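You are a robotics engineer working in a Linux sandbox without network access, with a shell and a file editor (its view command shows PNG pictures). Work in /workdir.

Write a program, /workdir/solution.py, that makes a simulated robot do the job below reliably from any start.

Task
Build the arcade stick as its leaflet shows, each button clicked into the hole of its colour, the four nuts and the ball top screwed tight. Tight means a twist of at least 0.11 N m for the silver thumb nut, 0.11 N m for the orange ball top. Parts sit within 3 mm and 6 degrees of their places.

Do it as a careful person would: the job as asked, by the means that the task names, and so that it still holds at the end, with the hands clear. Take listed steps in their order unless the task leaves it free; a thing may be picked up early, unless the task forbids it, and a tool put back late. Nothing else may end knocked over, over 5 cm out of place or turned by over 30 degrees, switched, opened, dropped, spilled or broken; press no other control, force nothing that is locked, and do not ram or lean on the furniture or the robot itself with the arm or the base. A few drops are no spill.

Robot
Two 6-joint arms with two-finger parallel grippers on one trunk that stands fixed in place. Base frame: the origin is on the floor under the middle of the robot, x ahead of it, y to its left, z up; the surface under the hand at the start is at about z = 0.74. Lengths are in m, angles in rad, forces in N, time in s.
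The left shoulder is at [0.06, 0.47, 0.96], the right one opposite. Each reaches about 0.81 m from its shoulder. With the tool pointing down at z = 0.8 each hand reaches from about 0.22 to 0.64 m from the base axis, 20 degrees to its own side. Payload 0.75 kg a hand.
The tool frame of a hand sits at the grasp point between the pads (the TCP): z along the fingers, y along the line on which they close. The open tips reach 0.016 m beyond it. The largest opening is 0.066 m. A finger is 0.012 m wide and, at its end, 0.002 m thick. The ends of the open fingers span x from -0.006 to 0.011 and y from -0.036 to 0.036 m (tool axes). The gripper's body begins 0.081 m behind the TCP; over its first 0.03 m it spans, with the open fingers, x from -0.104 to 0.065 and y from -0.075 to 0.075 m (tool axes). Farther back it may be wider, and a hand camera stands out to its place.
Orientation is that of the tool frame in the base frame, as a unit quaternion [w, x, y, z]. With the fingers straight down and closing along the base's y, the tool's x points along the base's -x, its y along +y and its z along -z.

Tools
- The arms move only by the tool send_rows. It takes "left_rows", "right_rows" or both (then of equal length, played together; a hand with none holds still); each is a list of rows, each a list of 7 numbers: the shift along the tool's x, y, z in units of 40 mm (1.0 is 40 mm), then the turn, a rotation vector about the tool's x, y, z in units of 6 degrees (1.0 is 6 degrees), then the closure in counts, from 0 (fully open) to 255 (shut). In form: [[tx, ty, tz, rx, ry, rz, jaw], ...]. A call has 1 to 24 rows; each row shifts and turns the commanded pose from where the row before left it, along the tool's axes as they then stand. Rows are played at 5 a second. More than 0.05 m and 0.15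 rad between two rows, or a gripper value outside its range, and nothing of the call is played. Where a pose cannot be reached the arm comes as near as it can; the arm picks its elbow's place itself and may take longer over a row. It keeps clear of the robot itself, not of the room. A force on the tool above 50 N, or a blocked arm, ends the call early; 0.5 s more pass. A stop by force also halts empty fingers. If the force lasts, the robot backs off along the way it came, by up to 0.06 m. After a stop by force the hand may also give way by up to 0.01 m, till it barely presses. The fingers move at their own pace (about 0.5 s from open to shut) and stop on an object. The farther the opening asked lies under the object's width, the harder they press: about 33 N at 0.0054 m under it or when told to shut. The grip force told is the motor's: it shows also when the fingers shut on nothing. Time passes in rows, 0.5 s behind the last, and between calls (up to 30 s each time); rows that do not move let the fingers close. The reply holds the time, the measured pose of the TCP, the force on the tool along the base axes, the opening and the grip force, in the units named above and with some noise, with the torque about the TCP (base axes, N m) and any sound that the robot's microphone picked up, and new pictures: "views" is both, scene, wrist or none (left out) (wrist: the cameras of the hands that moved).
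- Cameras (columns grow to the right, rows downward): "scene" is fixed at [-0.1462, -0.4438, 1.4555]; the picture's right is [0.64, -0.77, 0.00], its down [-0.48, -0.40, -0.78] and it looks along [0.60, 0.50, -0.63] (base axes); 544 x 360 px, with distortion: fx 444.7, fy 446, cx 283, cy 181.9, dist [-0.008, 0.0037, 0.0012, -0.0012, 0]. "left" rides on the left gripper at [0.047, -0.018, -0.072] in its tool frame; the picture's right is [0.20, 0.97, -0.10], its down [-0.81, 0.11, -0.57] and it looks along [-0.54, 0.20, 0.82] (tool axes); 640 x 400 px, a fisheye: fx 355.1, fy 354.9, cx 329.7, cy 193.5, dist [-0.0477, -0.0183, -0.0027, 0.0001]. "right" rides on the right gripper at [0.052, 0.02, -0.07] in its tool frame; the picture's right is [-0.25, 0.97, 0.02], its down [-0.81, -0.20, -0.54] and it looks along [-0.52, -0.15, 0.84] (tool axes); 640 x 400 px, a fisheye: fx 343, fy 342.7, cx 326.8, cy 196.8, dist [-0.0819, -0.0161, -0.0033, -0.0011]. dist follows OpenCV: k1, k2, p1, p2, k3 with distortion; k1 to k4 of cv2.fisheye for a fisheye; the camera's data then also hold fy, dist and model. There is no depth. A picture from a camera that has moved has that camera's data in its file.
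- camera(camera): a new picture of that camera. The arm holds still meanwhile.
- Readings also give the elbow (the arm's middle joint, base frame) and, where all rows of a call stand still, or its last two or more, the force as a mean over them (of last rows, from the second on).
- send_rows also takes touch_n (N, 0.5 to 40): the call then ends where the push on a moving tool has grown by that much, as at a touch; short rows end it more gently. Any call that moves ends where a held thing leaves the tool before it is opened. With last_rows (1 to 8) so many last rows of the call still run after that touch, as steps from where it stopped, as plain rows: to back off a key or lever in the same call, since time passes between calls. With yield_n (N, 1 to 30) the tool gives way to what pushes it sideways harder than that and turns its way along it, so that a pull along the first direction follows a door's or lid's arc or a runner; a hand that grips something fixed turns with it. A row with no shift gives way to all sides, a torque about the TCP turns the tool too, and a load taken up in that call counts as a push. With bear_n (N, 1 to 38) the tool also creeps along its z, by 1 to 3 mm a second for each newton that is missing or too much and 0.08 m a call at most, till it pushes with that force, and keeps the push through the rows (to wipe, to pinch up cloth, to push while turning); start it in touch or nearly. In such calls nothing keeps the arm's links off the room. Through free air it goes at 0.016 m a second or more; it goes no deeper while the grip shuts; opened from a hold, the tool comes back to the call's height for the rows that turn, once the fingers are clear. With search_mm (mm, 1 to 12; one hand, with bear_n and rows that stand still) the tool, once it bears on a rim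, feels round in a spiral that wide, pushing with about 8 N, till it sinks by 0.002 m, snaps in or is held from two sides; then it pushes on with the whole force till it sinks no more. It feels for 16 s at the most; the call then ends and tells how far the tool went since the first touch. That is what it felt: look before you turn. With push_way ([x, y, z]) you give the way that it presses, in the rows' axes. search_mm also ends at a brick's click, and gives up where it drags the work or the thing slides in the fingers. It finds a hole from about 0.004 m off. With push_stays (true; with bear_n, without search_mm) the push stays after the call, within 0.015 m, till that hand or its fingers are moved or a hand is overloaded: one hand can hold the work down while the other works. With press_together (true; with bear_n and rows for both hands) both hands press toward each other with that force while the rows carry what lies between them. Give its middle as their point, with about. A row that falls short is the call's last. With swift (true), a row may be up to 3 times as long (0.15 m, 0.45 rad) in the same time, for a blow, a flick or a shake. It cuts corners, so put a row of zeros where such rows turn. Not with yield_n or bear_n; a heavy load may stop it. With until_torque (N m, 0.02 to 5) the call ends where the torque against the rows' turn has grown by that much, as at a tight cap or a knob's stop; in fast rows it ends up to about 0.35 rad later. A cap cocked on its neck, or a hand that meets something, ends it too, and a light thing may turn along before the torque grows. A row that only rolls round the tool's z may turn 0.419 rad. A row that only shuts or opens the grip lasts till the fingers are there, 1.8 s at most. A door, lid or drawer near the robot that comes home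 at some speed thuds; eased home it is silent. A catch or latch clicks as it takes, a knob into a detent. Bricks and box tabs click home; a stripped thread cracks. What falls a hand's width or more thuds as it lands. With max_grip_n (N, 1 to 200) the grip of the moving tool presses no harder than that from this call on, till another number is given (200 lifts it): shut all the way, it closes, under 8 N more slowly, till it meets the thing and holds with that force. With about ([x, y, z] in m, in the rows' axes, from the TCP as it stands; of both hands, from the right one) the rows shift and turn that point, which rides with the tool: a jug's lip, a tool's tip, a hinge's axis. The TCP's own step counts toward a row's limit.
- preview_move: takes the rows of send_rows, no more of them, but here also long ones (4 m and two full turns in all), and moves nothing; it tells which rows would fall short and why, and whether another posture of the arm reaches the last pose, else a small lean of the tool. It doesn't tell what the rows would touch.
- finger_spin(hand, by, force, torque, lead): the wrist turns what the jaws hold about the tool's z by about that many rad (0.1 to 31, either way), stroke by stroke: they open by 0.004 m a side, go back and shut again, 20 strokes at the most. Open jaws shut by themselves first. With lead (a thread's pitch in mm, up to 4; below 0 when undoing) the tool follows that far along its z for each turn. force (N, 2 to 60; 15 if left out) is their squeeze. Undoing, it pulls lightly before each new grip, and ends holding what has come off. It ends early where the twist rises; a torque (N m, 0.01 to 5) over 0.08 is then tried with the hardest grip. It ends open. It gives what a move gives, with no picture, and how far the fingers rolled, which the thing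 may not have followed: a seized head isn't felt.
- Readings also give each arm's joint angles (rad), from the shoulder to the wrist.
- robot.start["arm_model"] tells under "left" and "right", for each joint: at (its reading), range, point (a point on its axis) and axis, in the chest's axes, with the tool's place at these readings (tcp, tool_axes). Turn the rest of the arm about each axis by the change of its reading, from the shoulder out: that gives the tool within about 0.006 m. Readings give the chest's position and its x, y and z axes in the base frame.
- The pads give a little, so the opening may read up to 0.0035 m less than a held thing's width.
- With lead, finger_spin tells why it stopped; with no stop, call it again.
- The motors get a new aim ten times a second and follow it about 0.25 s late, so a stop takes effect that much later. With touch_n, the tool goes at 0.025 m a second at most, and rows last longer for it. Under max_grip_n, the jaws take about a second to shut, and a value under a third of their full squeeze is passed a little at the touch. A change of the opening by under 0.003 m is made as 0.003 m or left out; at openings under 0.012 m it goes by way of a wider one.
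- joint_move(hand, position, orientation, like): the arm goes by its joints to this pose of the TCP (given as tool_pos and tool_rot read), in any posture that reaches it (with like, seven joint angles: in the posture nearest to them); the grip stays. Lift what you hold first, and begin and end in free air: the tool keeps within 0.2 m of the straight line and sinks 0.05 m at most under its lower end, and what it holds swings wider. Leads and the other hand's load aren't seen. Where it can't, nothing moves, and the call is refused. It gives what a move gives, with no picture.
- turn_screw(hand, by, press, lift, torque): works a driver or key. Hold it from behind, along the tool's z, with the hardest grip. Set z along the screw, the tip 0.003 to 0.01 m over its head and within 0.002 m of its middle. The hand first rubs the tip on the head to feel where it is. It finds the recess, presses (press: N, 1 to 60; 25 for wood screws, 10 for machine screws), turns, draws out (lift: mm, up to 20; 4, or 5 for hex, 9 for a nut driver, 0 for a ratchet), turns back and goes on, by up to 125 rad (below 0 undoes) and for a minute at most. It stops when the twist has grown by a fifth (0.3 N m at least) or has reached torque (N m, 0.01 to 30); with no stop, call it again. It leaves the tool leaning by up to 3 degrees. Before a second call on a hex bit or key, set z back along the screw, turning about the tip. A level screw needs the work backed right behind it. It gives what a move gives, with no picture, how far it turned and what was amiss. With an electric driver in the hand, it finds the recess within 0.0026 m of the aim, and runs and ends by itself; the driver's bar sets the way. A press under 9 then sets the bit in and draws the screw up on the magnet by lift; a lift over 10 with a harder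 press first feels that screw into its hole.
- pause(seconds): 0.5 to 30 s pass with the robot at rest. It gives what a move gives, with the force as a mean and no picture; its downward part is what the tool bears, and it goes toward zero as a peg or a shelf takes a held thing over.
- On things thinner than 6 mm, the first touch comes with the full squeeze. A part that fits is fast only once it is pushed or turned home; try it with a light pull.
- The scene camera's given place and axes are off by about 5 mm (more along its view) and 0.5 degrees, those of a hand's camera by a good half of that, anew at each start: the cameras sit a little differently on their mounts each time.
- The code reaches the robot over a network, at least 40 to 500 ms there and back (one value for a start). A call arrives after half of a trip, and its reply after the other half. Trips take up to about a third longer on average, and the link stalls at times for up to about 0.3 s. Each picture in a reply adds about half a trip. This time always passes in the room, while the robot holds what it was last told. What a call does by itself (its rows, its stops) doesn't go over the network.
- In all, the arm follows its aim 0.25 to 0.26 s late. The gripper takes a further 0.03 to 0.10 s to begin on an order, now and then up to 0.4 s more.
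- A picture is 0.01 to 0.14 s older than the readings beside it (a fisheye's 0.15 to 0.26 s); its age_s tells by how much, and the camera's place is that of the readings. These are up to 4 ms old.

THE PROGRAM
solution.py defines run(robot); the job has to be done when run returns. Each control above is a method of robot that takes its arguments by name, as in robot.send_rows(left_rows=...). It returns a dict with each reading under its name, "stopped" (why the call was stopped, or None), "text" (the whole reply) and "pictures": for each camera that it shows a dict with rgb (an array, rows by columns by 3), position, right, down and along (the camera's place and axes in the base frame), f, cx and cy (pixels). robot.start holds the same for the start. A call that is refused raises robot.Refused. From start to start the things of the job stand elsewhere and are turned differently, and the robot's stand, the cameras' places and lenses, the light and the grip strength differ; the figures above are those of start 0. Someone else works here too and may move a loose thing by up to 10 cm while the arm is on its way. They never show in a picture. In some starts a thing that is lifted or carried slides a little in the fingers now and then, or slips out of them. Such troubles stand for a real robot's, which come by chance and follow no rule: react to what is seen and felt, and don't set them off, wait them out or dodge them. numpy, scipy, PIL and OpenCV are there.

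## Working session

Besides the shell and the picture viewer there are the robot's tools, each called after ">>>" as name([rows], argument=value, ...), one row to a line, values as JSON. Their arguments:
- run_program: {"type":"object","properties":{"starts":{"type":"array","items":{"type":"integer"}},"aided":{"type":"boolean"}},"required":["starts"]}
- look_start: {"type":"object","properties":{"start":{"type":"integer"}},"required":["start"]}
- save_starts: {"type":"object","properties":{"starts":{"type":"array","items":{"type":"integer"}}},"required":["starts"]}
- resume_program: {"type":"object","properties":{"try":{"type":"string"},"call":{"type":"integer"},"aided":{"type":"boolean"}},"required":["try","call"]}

Start 0 reads:
clock: 0.0
left_tool_pos: [0.3464, 0.067, 0.9639]
left_tool_rot: [-0.007, 0.003, 1.0, 0.01]
left_force: [-0.5, 0.0, -0.7]
left_moment: [0.0, -0.02, 0.0]
left_width: 0.066
left_finger_force: 0.1
left_joint angles: [0.953, 0.518, 0.0, 1.147, 0.002, 1.501, 0.946]
left_elbow: [0.1759, 0.3071, 1.1911]
right_tool_pos: [0.3623, -0.2063, 1.0076]
right_tool_rot: [-0.009, -0.003, 1.0, -0.008]
right_force: [-0.3, 0.5, 0.2]
right_moment: [0.05, -0.01, 0.02]
right_width: 0.066
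right_finger_force: 0.1
right_joint angles: [0.717, 0.166, 0.0, 1.534, 0.0, 1.464, 0.712]
right_elbow: [0.142, -0.3989, 1.246]
chest position: [0.0, 0.0001, 0.9599]
chest axes: [[1.0, -0.0002, 0.0], [0.0002, 1.0, 0.0], [0.0, 0.0, 1.0]]
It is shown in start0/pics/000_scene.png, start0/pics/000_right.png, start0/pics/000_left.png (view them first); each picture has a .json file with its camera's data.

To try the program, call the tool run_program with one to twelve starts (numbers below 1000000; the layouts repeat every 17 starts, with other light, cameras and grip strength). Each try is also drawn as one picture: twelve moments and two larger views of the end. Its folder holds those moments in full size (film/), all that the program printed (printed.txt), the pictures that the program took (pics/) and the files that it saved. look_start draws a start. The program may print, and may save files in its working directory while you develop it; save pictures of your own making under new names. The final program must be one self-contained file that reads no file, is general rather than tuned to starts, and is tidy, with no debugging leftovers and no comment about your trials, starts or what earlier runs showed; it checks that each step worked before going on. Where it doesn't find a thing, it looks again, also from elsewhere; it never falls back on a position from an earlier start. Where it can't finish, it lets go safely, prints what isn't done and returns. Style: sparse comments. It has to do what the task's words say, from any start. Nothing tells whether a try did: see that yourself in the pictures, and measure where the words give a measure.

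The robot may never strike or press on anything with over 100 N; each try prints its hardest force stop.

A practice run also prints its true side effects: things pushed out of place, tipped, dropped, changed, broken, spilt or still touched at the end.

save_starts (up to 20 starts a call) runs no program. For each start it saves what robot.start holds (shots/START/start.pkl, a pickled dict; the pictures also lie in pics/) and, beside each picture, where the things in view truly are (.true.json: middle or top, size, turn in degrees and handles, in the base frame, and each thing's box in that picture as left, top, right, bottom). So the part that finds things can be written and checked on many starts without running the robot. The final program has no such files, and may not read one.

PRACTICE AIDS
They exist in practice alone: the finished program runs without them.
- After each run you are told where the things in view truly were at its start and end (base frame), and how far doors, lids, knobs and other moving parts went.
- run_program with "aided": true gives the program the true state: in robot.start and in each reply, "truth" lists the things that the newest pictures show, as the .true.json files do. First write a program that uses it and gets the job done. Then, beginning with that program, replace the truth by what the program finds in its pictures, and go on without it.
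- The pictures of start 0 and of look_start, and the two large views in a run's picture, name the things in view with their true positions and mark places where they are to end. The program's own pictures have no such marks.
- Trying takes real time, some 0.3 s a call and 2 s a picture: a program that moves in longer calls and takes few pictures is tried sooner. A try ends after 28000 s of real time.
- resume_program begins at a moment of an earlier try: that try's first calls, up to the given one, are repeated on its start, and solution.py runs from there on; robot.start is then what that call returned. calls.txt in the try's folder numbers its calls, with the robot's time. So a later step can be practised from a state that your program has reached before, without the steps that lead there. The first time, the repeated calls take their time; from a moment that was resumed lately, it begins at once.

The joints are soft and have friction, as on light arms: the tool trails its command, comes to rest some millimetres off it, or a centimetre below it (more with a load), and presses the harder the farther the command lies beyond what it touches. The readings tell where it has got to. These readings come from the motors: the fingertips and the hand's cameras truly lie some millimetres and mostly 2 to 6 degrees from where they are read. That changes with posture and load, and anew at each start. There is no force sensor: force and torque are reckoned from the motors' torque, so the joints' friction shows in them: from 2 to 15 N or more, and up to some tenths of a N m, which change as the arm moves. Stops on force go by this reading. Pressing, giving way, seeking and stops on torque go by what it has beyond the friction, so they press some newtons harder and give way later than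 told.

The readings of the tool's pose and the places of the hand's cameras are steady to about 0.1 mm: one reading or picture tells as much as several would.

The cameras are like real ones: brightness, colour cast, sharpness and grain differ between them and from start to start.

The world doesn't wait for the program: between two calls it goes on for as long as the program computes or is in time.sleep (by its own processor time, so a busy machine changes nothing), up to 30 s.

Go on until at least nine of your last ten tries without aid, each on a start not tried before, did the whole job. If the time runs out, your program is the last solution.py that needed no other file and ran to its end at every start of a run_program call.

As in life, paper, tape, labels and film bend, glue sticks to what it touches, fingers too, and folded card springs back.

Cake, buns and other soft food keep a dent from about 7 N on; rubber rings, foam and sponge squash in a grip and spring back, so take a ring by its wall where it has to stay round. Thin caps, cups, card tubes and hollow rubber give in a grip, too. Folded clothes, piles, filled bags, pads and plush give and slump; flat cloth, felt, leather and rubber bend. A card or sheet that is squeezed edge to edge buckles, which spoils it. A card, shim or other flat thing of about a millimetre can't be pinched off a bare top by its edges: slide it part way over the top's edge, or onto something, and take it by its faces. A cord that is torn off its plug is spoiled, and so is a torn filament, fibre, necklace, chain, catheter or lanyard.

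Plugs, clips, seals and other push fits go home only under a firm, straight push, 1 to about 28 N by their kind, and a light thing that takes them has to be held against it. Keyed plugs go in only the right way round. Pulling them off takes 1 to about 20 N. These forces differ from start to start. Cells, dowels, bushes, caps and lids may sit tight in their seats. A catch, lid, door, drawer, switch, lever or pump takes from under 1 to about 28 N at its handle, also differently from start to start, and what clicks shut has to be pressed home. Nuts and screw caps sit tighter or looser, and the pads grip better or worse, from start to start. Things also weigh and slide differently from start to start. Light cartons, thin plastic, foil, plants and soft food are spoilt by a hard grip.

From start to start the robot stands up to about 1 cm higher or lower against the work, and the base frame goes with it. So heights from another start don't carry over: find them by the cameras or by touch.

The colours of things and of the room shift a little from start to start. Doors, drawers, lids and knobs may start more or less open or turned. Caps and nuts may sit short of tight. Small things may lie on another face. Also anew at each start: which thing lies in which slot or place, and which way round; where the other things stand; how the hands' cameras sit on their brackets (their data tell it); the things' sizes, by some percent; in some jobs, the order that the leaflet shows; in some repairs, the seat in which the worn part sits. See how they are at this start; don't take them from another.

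```bash
cd /workdir && ls -laR . | head -50 && cat start0/pics/*.json && nproc && free -g && python3 -c "import cv2, scipy, numpy; print(cv2.__version__, scipy.__version__, numpy.__version__)"; python3 --version; pip list 2>/dev/null
```

```text
.:
total 16
drwxr-xr-x  4 agent agent 4096 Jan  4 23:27 .
drwxr-xr-x 22 root  root  4096 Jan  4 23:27 ..
drwxr-xr-x  2 agent agent 4096 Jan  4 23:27 pics
drwxr-xr-x  3 agent agent 4096 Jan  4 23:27 start0

./pics:
total 8
drwxr-xr-x 2 agent agent 4096 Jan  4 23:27 .
drwxr-xr-x 4 agent agent 4096 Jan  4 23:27 ..

./start0:
total 12
drwxr-xr-x 3 agent agent 4096 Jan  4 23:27 .
drwxr-xr-x 4 agent agent 4096 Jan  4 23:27 ..
drwxr-xr-x 2 agent agent 4096 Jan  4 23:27 pics

./start0/pics:
total 1020
drwxr-xr-x 2 agent agent   4096 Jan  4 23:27 .
drwxr-xr-x 3 agent agent   4096 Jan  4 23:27 ..
-rw-r--r-- 1 agent agent    275 Jan  1  1970 000_left.json
-rw-r--r-- 1 agent agent 409133 Jan  1  1970 000_left.png
-rw-r--r-- 1 agent agent    279 Jan  1  1970 000_right.json
-rw-r--r-- 1 agent agent 336882 Jan  1  1970 000_right.png
-rw-r--r-- 1 agent agent    278 Jan  1  1970 000_scene.json
-rw-r--r-- 1 agent agent 273482 Jan  1  1970 000_scene.png
{"position": [0.3007, 0.0477, 1.0354], "right": [-0.1959, 0.973, 0.1222], "down": [0.8234, 0.0955, 0.5593], "along": [0.5326, 0.2102, -0.8199], "f": 355.1, "cx": 329.7, "cy": 193.5, "fy": 354.9, "dist": [-0.0477, -0.0183, -0.0027, 0.0001], "model": "fisheye", "age_s": 0.216}{"position": [0.3124, -0.1861, 1.0795], "right": [0.2477, 0.9681, -0.0373], "down": [0.8244, -0.1903, 0.5331], "along": [0.509, -0.1628, -0.8452], "f": 343.0, "cx": 326.8, "cy": 196.8, "fy": 342.7, "dist": [-0.0819, -0.0161, -0.0033, -0.0011], "model": "fisheye", "age_s": 0.229}{"position": [-0.1462, -0.4438, 1.4555], "right": [0.6393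, -0.7689, 0.0], "down": [-0.4845, -0.4029, -0.7765], "along": [0.5971, 0.4964, -0.6301], "f": 444.7, "cx": 283.0, "cy": 181.9, "fy": 446.0, "dist": [-0.008, 0.0037, 0.0012, -0.0012, 0], "model": "radial", "age_s": 0.089}2
               total        used        free      shared  buff/cache   available
Mem:               3           0           3           0           0           3
Swap:              0           0           0
4.12.0 1.16.1 2.3.5
Python 3.13.15
```

View /workdir/start0/pics/000_scene.png

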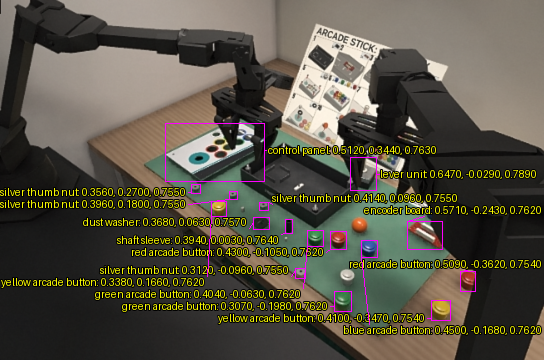

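View /workdir/start0/pics/000_right.png

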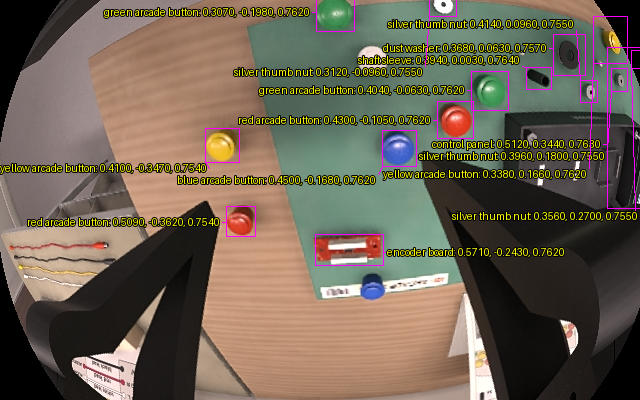

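View /workdir/start0/pics/000_left.png

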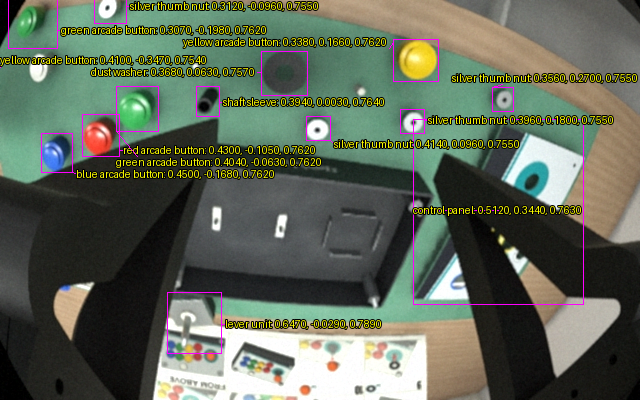

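>>> save_starts(starts=[0,1,2,3,4,5,6,7,8,9,10,11,12,13,14,15,16])

```text
shots/0: start.pkl, pics/000_scene.true.json, pics/000_right.true.json, pics/000_left.true.json
shots/1: start.pkl, pics/000_scene.true.json, pics/000_right.true.json, pics/000_left.true.json
shots/2: start.pkl, pics/000_scene.true.json, pics/000_right.true.json, pics/000_left.true.json
shots/3: start.pkl, pics/000_scene.true.json, pics/000_right.true.json, pics/000_left.true.json
shots/4: start.pkl, pics/000_scene.true.json, pics/000_right.true.json, pics/000_left.true.json
shots/5: start.pkl, pics/000_scene.true.json, pics/000_right.true.json, pics/000_left.true.json
shots/6: start.pkl, pics/000_scene.true.json, pics/000_right.true.json, pics/000_left.true.json
shots/7: start.pkl, pics/000_scene.true.json, pics/000_right.true.json, pics/000_left.true.json
shots/8: start.pkl, pics/000_scene.true.json, pics/000_right.true.json, pics/000_left.true.json
shots/9: start.pkl, pics/000_scene.true.json, pics/000_right.true.json, pics/000_left.true.json
shots/10: start.pkl, pics/000_scene.true.json, pics/000_right.true.json, pics/000_left.true.json
shots/11: start.pkl, pics/000_scene.true.json, pics/000_right.true.json, pics/000_left.true.json
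shots/12: start.pkl, pics/000_scene.true.json, pics/000_right.true.json, pics/000_left.true.json
shots/13: start.pkl, pics/000_scene.true.json, pics/000_right.true.json, pics/000_left.true.json
shots/14: start.pkl, pics/000_scene.true.json, pics/000_right.true.json, pics/000_left.true.json
shots/15: start.pkl, pics/000_scene.true.json, pics/000_right.true.json, pics/000_left.true.json
shots/16: start.pkl, pics/000_scene.true.json, pics/000_right.true.json, pics/000_left.true.json
```

>>> look_start(start=0)

```text
clock: 0.0
left_tool_pos: [0.3464, 0.067, 0.9639]
left_tool_rot: [-0.007, 0.003, 1.0, 0.01]
left_force: [-0.5, 0.0, -0.7]
left_moment: [0.0, -0.02, 0.0]
left_width: 0.066
left_finger_force: 0.1
left_joint angles: [0.953, 0.518, 0.0, 1.147, 0.002, 1.501, 0.946]
left_elbow: [0.1759, 0.3071, 1.1911]
right_tool_pos: [0.3623, -0.2063, 1.0076]
right_tool_rot: [-0.009, -0.003, 1.0, -0.008]
right_force: [-0.3, 0.5, 0.2]
right_moment: [0.05, -0.01, 0.02]
right_width: 0.066
right_finger_force: 0.1
right_joint angles: [0.717, 0.166, 0.0, 1.534, 0.0, 1.464, 0.712]
right_elbow: [0.142, -0.3989, 1.246]
chest position: [0.0, 0.0001, 0.9599]
chest axes: [[1.0, -0.0002, 0.0], [0.0002, 1.0, 0.0], [0.0, 0.0, 1.0]]
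pictures: runs/002_start0/pics/000_scene.png, runs/002_start0/pics/000_right.png, runs/002_start0/pics/000_left.png
```

```bash
cd /workdir && ls -R shots/0 && for c in scene left right; do python3 -c "
import json,sys
d=json.load(open('shots/0/pics/000_$c.true.json'))
print('$c', type(d))
if isinstance(d,dict):
  for k,v in d.items():
    if isinstance(v,list):
      print(k)
      for e in v: print('  ',e)
    else: print(k,v)
else:
  for e in d: print(e)
"; done; python3 -c "
import pickle
d=pickle.load(open('shots/0/start.pkl','rb'))
for k,v in d.items():
  if k!='pictures': print(k,v)
  else:
    for c,p in v.items(): print(c,{a:(b if a!='rgb' else b.shape) for a,b in p.items()})
"
```

```text
shots/0:
pics
start.pkl

shots/0/pics:
000_left.json
000_left.png
000_left.true.json
000_right.json
000_right.png
000_right.true.json
000_scene.json
000_scene.png
000_scene.true.json
scene <class 'dict'>
time_s 0.0
things
   {'name': 'encoder board', 'centre': [0.571, -0.243, 0.762], 'size': [0.079, 0.036, 0.012], 'yaw': 83.0, 'tilt': 0, 'foot_top_z': [0.756, 0.767], 'box': [407, 221, 442, 249]}
   {'name': 'lever unit', 'centre': [0.647, -0.029, 0.789], 'size': [0.052, 0.052, 0.082], 'yaw': -78.0, 'tilt': 0, 'foot_top_z': [0.748, 0.83], 'box': [350, 157, 376, 190]}
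   {'name': 'control panel', 'centre': [0.512, 0.344, 0.763], 'size': [0.248, 0.159, 0.003], 'yaw': -5.0, 'tilt': 0, 'foot_top_z': [0.762, 0.765], 'box': [165, 123, 264, 181]}
   {'name': 'shaft sleeve', 'centre': [0.394, 0.003, 0.764], 'size': [0.013, 0.013, 0.032], 'yaw': 1.0, 'tilt': 0, 'foot_top_z': [0.748, 0.779], 'box': [285, 219, 292, 233]}
   {'name': 'dust washer', 'centre': [0.368, 0.063, 0.757], 'size': [0.036, 0.036, 0.002], 'yaw': -110.0, 'tilt': 0, 'foot_top_z': [0.756, 0.758], 'box': [253, 217, 269, 229]}
   {'name': 'silver thumb nut', 'centre': [0.356, 0.27, 0.755], 'size': [0.019, 0.019, 0.014], 'yaw': 30.0, 'tilt': 0, 'foot_top_z': [0.748, 0.762], 'box': [191, 184, 200, 193]}
   {'name': 'silver thumb nut', 'centre': [0.312, -0.096, 0.755], 'size': [0.019, 0.019, 0.014], 'yaw': -94.0, 'tilt': 0, 'foot_top_z': [0.748, 0.762], 'box': [295, 268, 305, 278]}
   {'name': 'silver thumb nut', 'centre': [0.414, 0.096, 0.755], 'size': [0.019, 0.019, 0.014], 'yaw': 57.0, 'tilt': 0, 'foot_top_z': [0.748, 0.762], 'box': [259, 202, 268, 210]}
   {'name': 'silver thumb nut', 'centre': [0.396, 0.18, 0.755], 'size': [0.019, 0.019, 0.014], 'yaw': -134.0, 'tilt': 0, 'foot_top_z': [0.748, 0.762], 'box': [229, 191, 237, 199]}
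   {'name': 'red arcade button', 'centre': [0.509, -0.362, 0.754], 'size': [0.033, 0.033, 0.028], 'yaw': -25.0, 'tilt': 0, 'foot_top_z': [0.74, 0.768], 'box': [460, 271, 475, 291]}
   {'name': 'red arcade button', 'centre': [0.43, -0.105, 0.762], 'size': [0.033, 0.033, 0.028], 'yaw': -9.0, 'tilt': 0, 'foot_top_z': [0.748, 0.776], 'box': [330, 231, 346, 249]}
   {'name': 'yellow arcade button', 'centre': [0.338, 0.166, 0.762], 'size': [0.033, 0.033, 0.028], 'yaw': 128.0, 'tilt': 0, 'foot_top_z': [0.748, 0.776], 'box': [211, 201, 226, 216]}
   {'name': 'yellow arcade button', 'centre': [0.41, -0.347, 0.754], 'size': [0.033, 0.033, 0.028], 'yaw': 73.0, 'tilt': 0, 'foot_top_z': [0.74, 0.768], 'box': [431, 300, 450, 320]}
   {'name': 'green arcade button', 'centre': [0.404, -0.063, 0.762], 'size': [0.033, 0.033, 0.028], 'yaw': 76.0, 'tilt': 0, 'foot_top_z': [0.748, 0.776], 'box': [307, 230, 323, 246]}
   {'name': 'green arcade button', 'centre': [0.307, -0.198, 0.762], 'size': [0.033, 0.033, 0.028], 'yaw': -104.0, 'tilt': 0, 'foot_top_z': [0.748, 0.776], 'box': [334, 291, 351, 311]}
   {'name': 'blue arcade button', 'centre': [0.45, -0.168, 0.762], 'size': [0.033, 0.033, 0.028], 'yaw': 100.0, 'tilt': 0, 'foot_top_z': [0.748, 0.776], 'box': [361, 240, 377, 257]}
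left <class 'dict'>
time_s 0.0
things
   {'name': 'encoder board', 'centre': [0.571, -0.243, 0.762], 'size': [0.079, 0.036, 0.012], 'yaw': 83.0, 'tilt': 0, 'foot_top_z': [0.756, 0.767]}
   {'name': 'lever unit', 'centre': [0.647, -0.029, 0.789], 'size': [0.052, 0.052, 0.082], 'yaw': -78.0, 'tilt': 0, 'foot_top_z': [0.748, 0.83], 'box': [167, 292, 221, 353]}
   {'name': 'control panel', 'centre': [0.512, 0.344, 0.763], 'size': [0.248, 0.159, 0.003], 'yaw': -5.0, 'tilt': 0, 'foot_top_z': [0.762, 0.765], 'box': [413, 119, 583, 304]}
   {'name': 'shaft sleeve', 'centre': [0.394, 0.003, 0.764], 'size': [0.013, 0.013, 0.032], 'yaw': 1.0, 'tilt': 0, 'foot_top_z': [0.748, 0.779], 'box': [196, 86, 219, 116]}
   {'name': 'dust washer', 'centre': [0.368, 0.063, 0.757], 'size': [0.036, 0.036, 0.002], 'yaw': -110.0, 'tilt': 0, 'foot_top_z': [0.756, 0.758], 'box': [261, 51, 307, 95]}
   {'name': 'silver thumb nut', 'centre': [0.356, 0.27, 0.755], 'size': [0.019, 0.019, 0.014], 'yaw': 30.0, 'tilt': 0, 'foot_top_z': [0.748, 0.762], 'box': [492, 87, 513, 111]}
   {'name': 'silver thumb nut', 'centre': [0.312, -0.096, 0.755], 'size': [0.019, 0.019, 0.014], 'yaw': -94.0, 'tilt': 0, 'foot_top_z': [0.748, 0.762], 'box': [94, -9, 126, 23]}
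   {'name': 'silver thumb nut', 'centre': [0.414, 0.096, 0.755], 'size': [0.019, 0.019, 0.014], 'yaw': 57.0, 'tilt': 0, 'foot_top_z': [0.748, 0.762], 'box': [306, 116, 330, 140]}
   {'name': 'silver thumb nut', 'centre': [0.396, 0.18, 0.755], 'size': [0.019, 0.019, 0.014], 'yaw': -134.0, 'tilt': 0, 'foot_top_z': [0.748, 0.762], 'box': [400, 109, 424, 133]}
   {'name': 'red arcade button', 'centre': [0.509, -0.362, 0.754], 'size': [0.033, 0.033, 0.028], 'yaw': -25.0, 'tilt': 0, 'foot_top_z': [0.74, 0.768]}
   {'name': 'red arcade button', 'centre': [0.43, -0.105, 0.762], 'size': [0.033, 0.033, 0.028], 'yaw': -9.0, 'tilt': 0, 'foot_top_z': [0.748, 0.776], 'box': [82, 114, 119, 156]}
   {'name': 'yellow arcade button', 'centre': [0.338, 0.166, 0.762], 'size': [0.033, 0.033, 0.028], 'yaw': 128.0, 'tilt': 0, 'foot_top_z': [0.748, 0.776], 'box': [393, 39, 438, 81]}
   {'name': 'yellow arcade button', 'centre': [0.41, -0.347, 0.754], 'size': [0.033, 0.033, 0.028], 'yaw': 73.0, 'tilt': 0, 'foot_top_z': [0.74, 0.768], 'box': [-31, 101, -14, 136]}
   {'name': 'green arcade button', 'centre': [0.404, -0.063, 0.762], 'size': [0.033, 0.033, 0.028], 'yaw': 76.0, 'tilt': 0, 'foot_top_z': [0.748, 0.776], 'box': [116, 86, 158, 131]}
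   {'name': 'green arcade button', 'centre': [0.307, -0.198, 0.762], 'size': [0.033, 0.033, 0.028], 'yaw': -104.0, 'tilt': 0, 'foot_top_z': [0.748, 0.776], 'box': [8, -13, 57, 48]}
   {'name': 'blue arcade button', 'centre': [0.45, -0.168, 0.762], 'size': [0.033, 0.033, 0.028], 'yaw': 100.0, 'tilt': 0, 'foot_top_z': [0.748, 0.776], 'box': [41, 133, 72, 172]}
right <class 'dict'>
time_s 0.0
things
   {'name': 'encoder board', 'centre': [0.571, -0.243, 0.762], 'size': [0.079, 0.036, 0.012], 'yaw': 83.0, 'tilt': 0, 'foot_top_z': [0.756, 0.767], 'box': [315, 234, 383, 265]}
   {'name': 'lever unit', 'centre': [0.647, -0.029, 0.789], 'size': [0.052, 0.052, 0.082], 'yaw': -78.0, 'tilt': 0, 'foot_top_z': [0.748, 0.83]}
   {'name': 'control panel', 'centre': [0.512, 0.344, 0.763], 'size': [0.248, 0.159, 0.003], 'yaw': -5.0, 'tilt': 0, 'foot_top_z': [0.762, 0.765], 'box': [607, 47, 661, 208]}
   {'name': 'shaft sleeve', 'centre': [0.394, 0.003, 0.764], 'size': [0.013, 0.013, 0.032], 'yaw': 1.0, 'tilt': 0, 'foot_top_z': [0.748, 0.779], 'box': [526, 67, 551, 89]}
   {'name': 'dust washer', 'centre': [0.368, 0.063, 0.757], 'size': [0.036, 0.036, 0.002], 'yaw': -110.0, 'tilt': 0, 'foot_top_z': [0.756, 0.758], 'box': [553, 34, 585, 75]}
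   {'name': 'silver thumb nut', 'centre': [0.356, 0.27, 0.755], 'size': [0.019, 0.019, 0.014], 'yaw': 30.0, 'tilt': 0, 'foot_top_z': [0.748, 0.762], 'box': [631, 50, 640, 68]}
   {'name': 'silver thumb nut', 'centre': [0.312, -0.096, 0.755], 'size': [0.019, 0.019, 0.014], 'yaw': -94.0, 'tilt': 0, 'foot_top_z': [0.748, 0.762], 'box': [429, -7, 456, 16]}
   {'name': 'silver thumb nut', 'centre': [0.414, 0.096, 0.755], 'size': [0.019, 0.019, 0.014], 'yaw': 57.0, 'tilt': 0, 'foot_top_z': [0.748, 0.762], 'box': [580, 80, 597, 102]}
   {'name': 'silver thumb nut', 'centre': [0.396, 0.18, 0.755], 'size': [0.019, 0.019, 0.014], 'yaw': -134.0, 'tilt': 0, 'foot_top_z': [0.748, 0.762], 'box': [611, 68, 627, 91]}
   {'name': 'red arcade button', 'centre': [0.509, -0.362, 0.754], 'size': [0.033, 0.033, 0.028], 'yaw': -25.0, 'tilt': 0, 'foot_top_z': [0.74, 0.768], 'box': [226, 206, 255, 236]}
   {'name': 'red arcade button', 'centre': [0.43, -0.105, 0.762], 'size': [0.033, 0.033, 0.028], 'yaw': -9.0, 'tilt': 0, 'foot_top_z': [0.748, 0.776], 'box': [437, 101, 473, 138]}
   {'name': 'yellow arcade button', 'centre': [0.338, 0.166, 0.762], 'size': [0.033, 0.033, 0.028], 'yaw': 128.0, 'tilt': 0, 'foot_top_z': [0.748, 0.776], 'box': [593, 16, 627, 63]}
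   {'name': 'yellow arcade button', 'centre': [0.41, -0.347, 0.754], 'size': [0.033, 0.033, 0.028], 'yaw': 73.0, 'tilt': 0, 'foot_top_z': [0.74, 0.768], 'box': [205, 128, 239, 162]}
   {'name': 'green arcade button', 'centre': [0.404, -0.063, 0.762], 'size': [0.033, 0.033, 0.028], 'yaw': 76.0, 'tilt': 0, 'foot_top_z': [0.748, 0.776], 'box': [471, 71, 508, 110]}
   {'name': 'green arcade button', 'centre': [0.307, -0.198, 0.762], 'size': [0.033, 0.033, 0.028], 'yaw': -104.0, 'tilt': 0, 'foot_top_z': [0.748, 0.776], 'box': [316, -3, 354, 31]}
   {'name': 'blue arcade button', 'centre': [0.45, -0.168, 0.762], 'size': [0.033, 0.033, 0.028], 'yaw': 100.0, 'tilt': 0, 'foot_top_z': [0.748, 0.776], 'box': [382, 130, 416, 166]}
stopped None
text clock: 0.0
left_tool_pos: [0.3464, 0.067, 0.9639]
left_tool_rot: [-0.007, 0.003, 1.0, 0.01]
left_force: [-0.5, 0.0, -0.7]
left_moment: [0.0, -0.02, 0.0]
left_width: 0.066
left_finger_force: 0.1
left_joint angles: [0.953, 0.518, 0.0, 1.147, 0.002, 1.501, 0.946]
left_elbow: [0.1759, 0.3071, 1.1911]
right_tool_pos: [0.3623, -0.2063, 1.0076]
right_tool_rot: [-0.009, -0.003, 1.0, -0.008]
right_force: [-0.3, 0.5, 0.2]
right_moment: [0.05, -0.01, 0.02]
right_width: 0.066
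right_finger_force: 0.1
right_joint angles: [0.717, 0.166, 0.0, 1.534, 0.0, 1.464, 0.712]
right_elbow: [0.142, -0.3989, 1.246]
chest position: [0.0, 0.0001, 0.9599]
chest axes: [[1.0, -0.0002, 0.0], [0.0002, 1.0, 0.0], [0.0, 0.0, 1.0]]
clock 0.0
left_tool_pos [0.3464, 0.067, 0.9639]
left_tool_rot [-0.007, 0.003, 1.0, 0.01]
left_force [-0.5, 0.0, -0.7]
left_moment [0.0, -0.02, 0.0]
left_width 0.066
left_finger_force 0.1
left_joint angles [0.953, 0.518, 0.0, 1.147, 0.002, 1.501, 0.946]
left_elbow [0.1759, 0.3071, 1.1911]
right_tool_pos [0.3623, -0.2063, 1.0076]
right_tool_rot [-0.009, -0.003, 1.0, -0.008]
right_force [-0.3, 0.5, 0.2]
right_moment [0.05, -0.01, 0.02]
right_width 0.066
right_finger_force 0.1
right_joint angles [0.717, 0.166, 0.0, 1.534, 0.0, 1.464, 0.712]
right_elbow [0.142, -0.3989, 1.246]
chest position [0.0, 0.0001, 0.9599]
chest axes [[1.0, -0.0002, 0.0], [0.0002, 1.0, 0.0], [0.0, 0.0, 1.0]]
scene {'position': array([-0.1462, -0.4438,  1.4555]), 'right': array([ 0.6393, -0.7689,  0.    ]), 'down': array([-0.4845, -0.4029, -0.7765]), 'along': array([ 0.5971,  0.4964, -0.6301]), 'f': 444.7, 'cx': 283.0, 'cy': 181.9, 'fy': 446.0, 'dist': array([-0.008 ,  0.0037,  0.0012, -0.0012,  0.    ]), 'model': 'radial', 'age_s': 0.089, 'rgb': (360, 544, 3)}
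right {'position': array([ 0.3124, -0.1861,  1.0795]), 'right': array([ 0.2477,  0.9681, -0.0373]), 'down': array([ 0.8244, -0.1903,  0.5331]), 'along': array([ 0.509 , -0.1628, -0.8452]), 'f': 343.0, 'cx': 326.8, 'cy': 196.8, 'fy': 342.7, 'dist': array([-0.0819, -0.0161, -0.0033, -0.0011]), 'model': 'fisheye', 'age_s': 0.229, 'rgb': (400, 640, 3)}
left {'position': array([0.3007, 0.0477, 1.0354]), 'right': array([-0.1959,  0.973 ,  0.1222]), 'down': array([0.8234, 0.0955, 0.5593]), 'along': array([ 0.5326,  0.2102, -0.8199]), 'f': 355.1, 'cx': 329.7, 'cy': 193.5, 'fy': 354.9, 'dist': array([-0.0477, -0.0183, -0.0027,  0.0001]), 'model': 'fisheye', 'age_s': 0.216, 'rgb': (400, 640, 3)}
arm_model {'left': {'at': [0.9526, 0.51766, 0.0, 1.14598, 0.00087, 1.50151, 0.94597], 'range': [[-3.05433, 3.05433], [-1.81514, 1.22173], [0.0, 0.0], [0.03491, 3.10669], [-3.05433, 3.05433], [-1.8326, 2.19911], [-3.05433, 3.05433]], 'point': [[0.06, 0.47, -0.048], [0.06, 0.47, 0.0], [0.06, 0.47, 0.0], [0.176, 0.3069, 0.2312], [0.2914, 0.1446, 0.2127], [0.3492, 0.0634, 0.2035], [0.3477, 0.0654, 0.0987]], 'axis': [[0.0, 0.0, -1.0], [0.8149, 0.5796, 0.0], [0.0, 0.0, 0.0], [0.8149, 0.5796, 0.0], [-0.5771, 0.8114, 0.0926], [0.8149, 0.5796, -0.0009], [0.0143, -0.0186, 0.9997]], 'slides': [False, False, False, False, False, False, False], 'tcp': [0.3464, 0.0672, 0.0038], 'tool_axes': [[-0.9999, 0.0056, 0.0136], [0.0058, 0.9998, 0.0185], [-0.0135, 0.0186, -0.9997]]}, 'right': {'at': [0.71698, 0.16581, 0.0, 1.53484, 0.00017, 1.46416, 0.71157], 'range': [[-3.05433, 3.05433], [-1.81514, 1.22173], [0.0, 0.0], [0.03491, 3.10669], [-3.05433, 3.05433], [-1.8326, 2.19911], [-3.05433, 3.05433]], 'point': [[0.06, -0.47, -0.0481], [0.06, -0.47, 0.0], [0.06, -0.47, 0.0], [0.1416, -0.3989, 0.2861], [0.2911, -0.2685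, 0.2602], [0.3658, -0.2034, 0.2472], [0.364, -0.2049, 0.1425]], 'axis': [[0.0, 0.0, 1.0], [-0.6572, 0.7537, 0.0], [0.0, 0.0, 0.0], [-0.6572, 0.7537, 0.0], [0.7474, 0.6516, -0.1294], [-0.6571, 0.7538, 0.0002], [-0.0175, -0.015, -0.9997]], 'slides': [False, False, False, False, False, False, False], 'tcp': [0.3624, -0.2064, 0.0475], 'tool_axes': [[-0.9998, -0.0046, 0.0168], [-0.0048, 0.9999, -0.0149], [-0.0168, -0.015, -0.9997]]}}
```

```bash
cd /workdir && mkdir -p v && cat > up.py <<'E'
import sys,cv2
# up.py src dst scale [x0 y0 x1 y1]
im=cv2.imread(sys.argv[1]); s=float(sys.argv[3])
if len(sys.argv)>4:
    x0,y0,x1,y1=map(int,sys.argv[4:8]); im=im[y0:y1,x0:x1]
cv2.imwrite(sys.argv[2],cv2.resize(im,None,fx=s,fy=s,interpolation=cv2.INTER_CUBIC))
E
python3 up.py shots/0/pics/000_scene.png v/a.png 3
python3 -c "
import cv2,numpy as np
ims=[cv2.imread(f'shots/{i}/pics/000_scene.png') for i in range(1,10)]
cv2.imwrite('v/b.png',np.vstack([np.hstack(ims[i*3:i*3+3]) for i in range(3)]))
ims=[cv2.imread(f'shots/{i}/pics/000_scene.png') for i in list(range(10,17))+[0,0]]
cv2.imwrite('v/c.png',np.vstack([np.hstack(ims[i*3:i*3+3]) for i in range(3)]))
"
```

```text
(no output)
```

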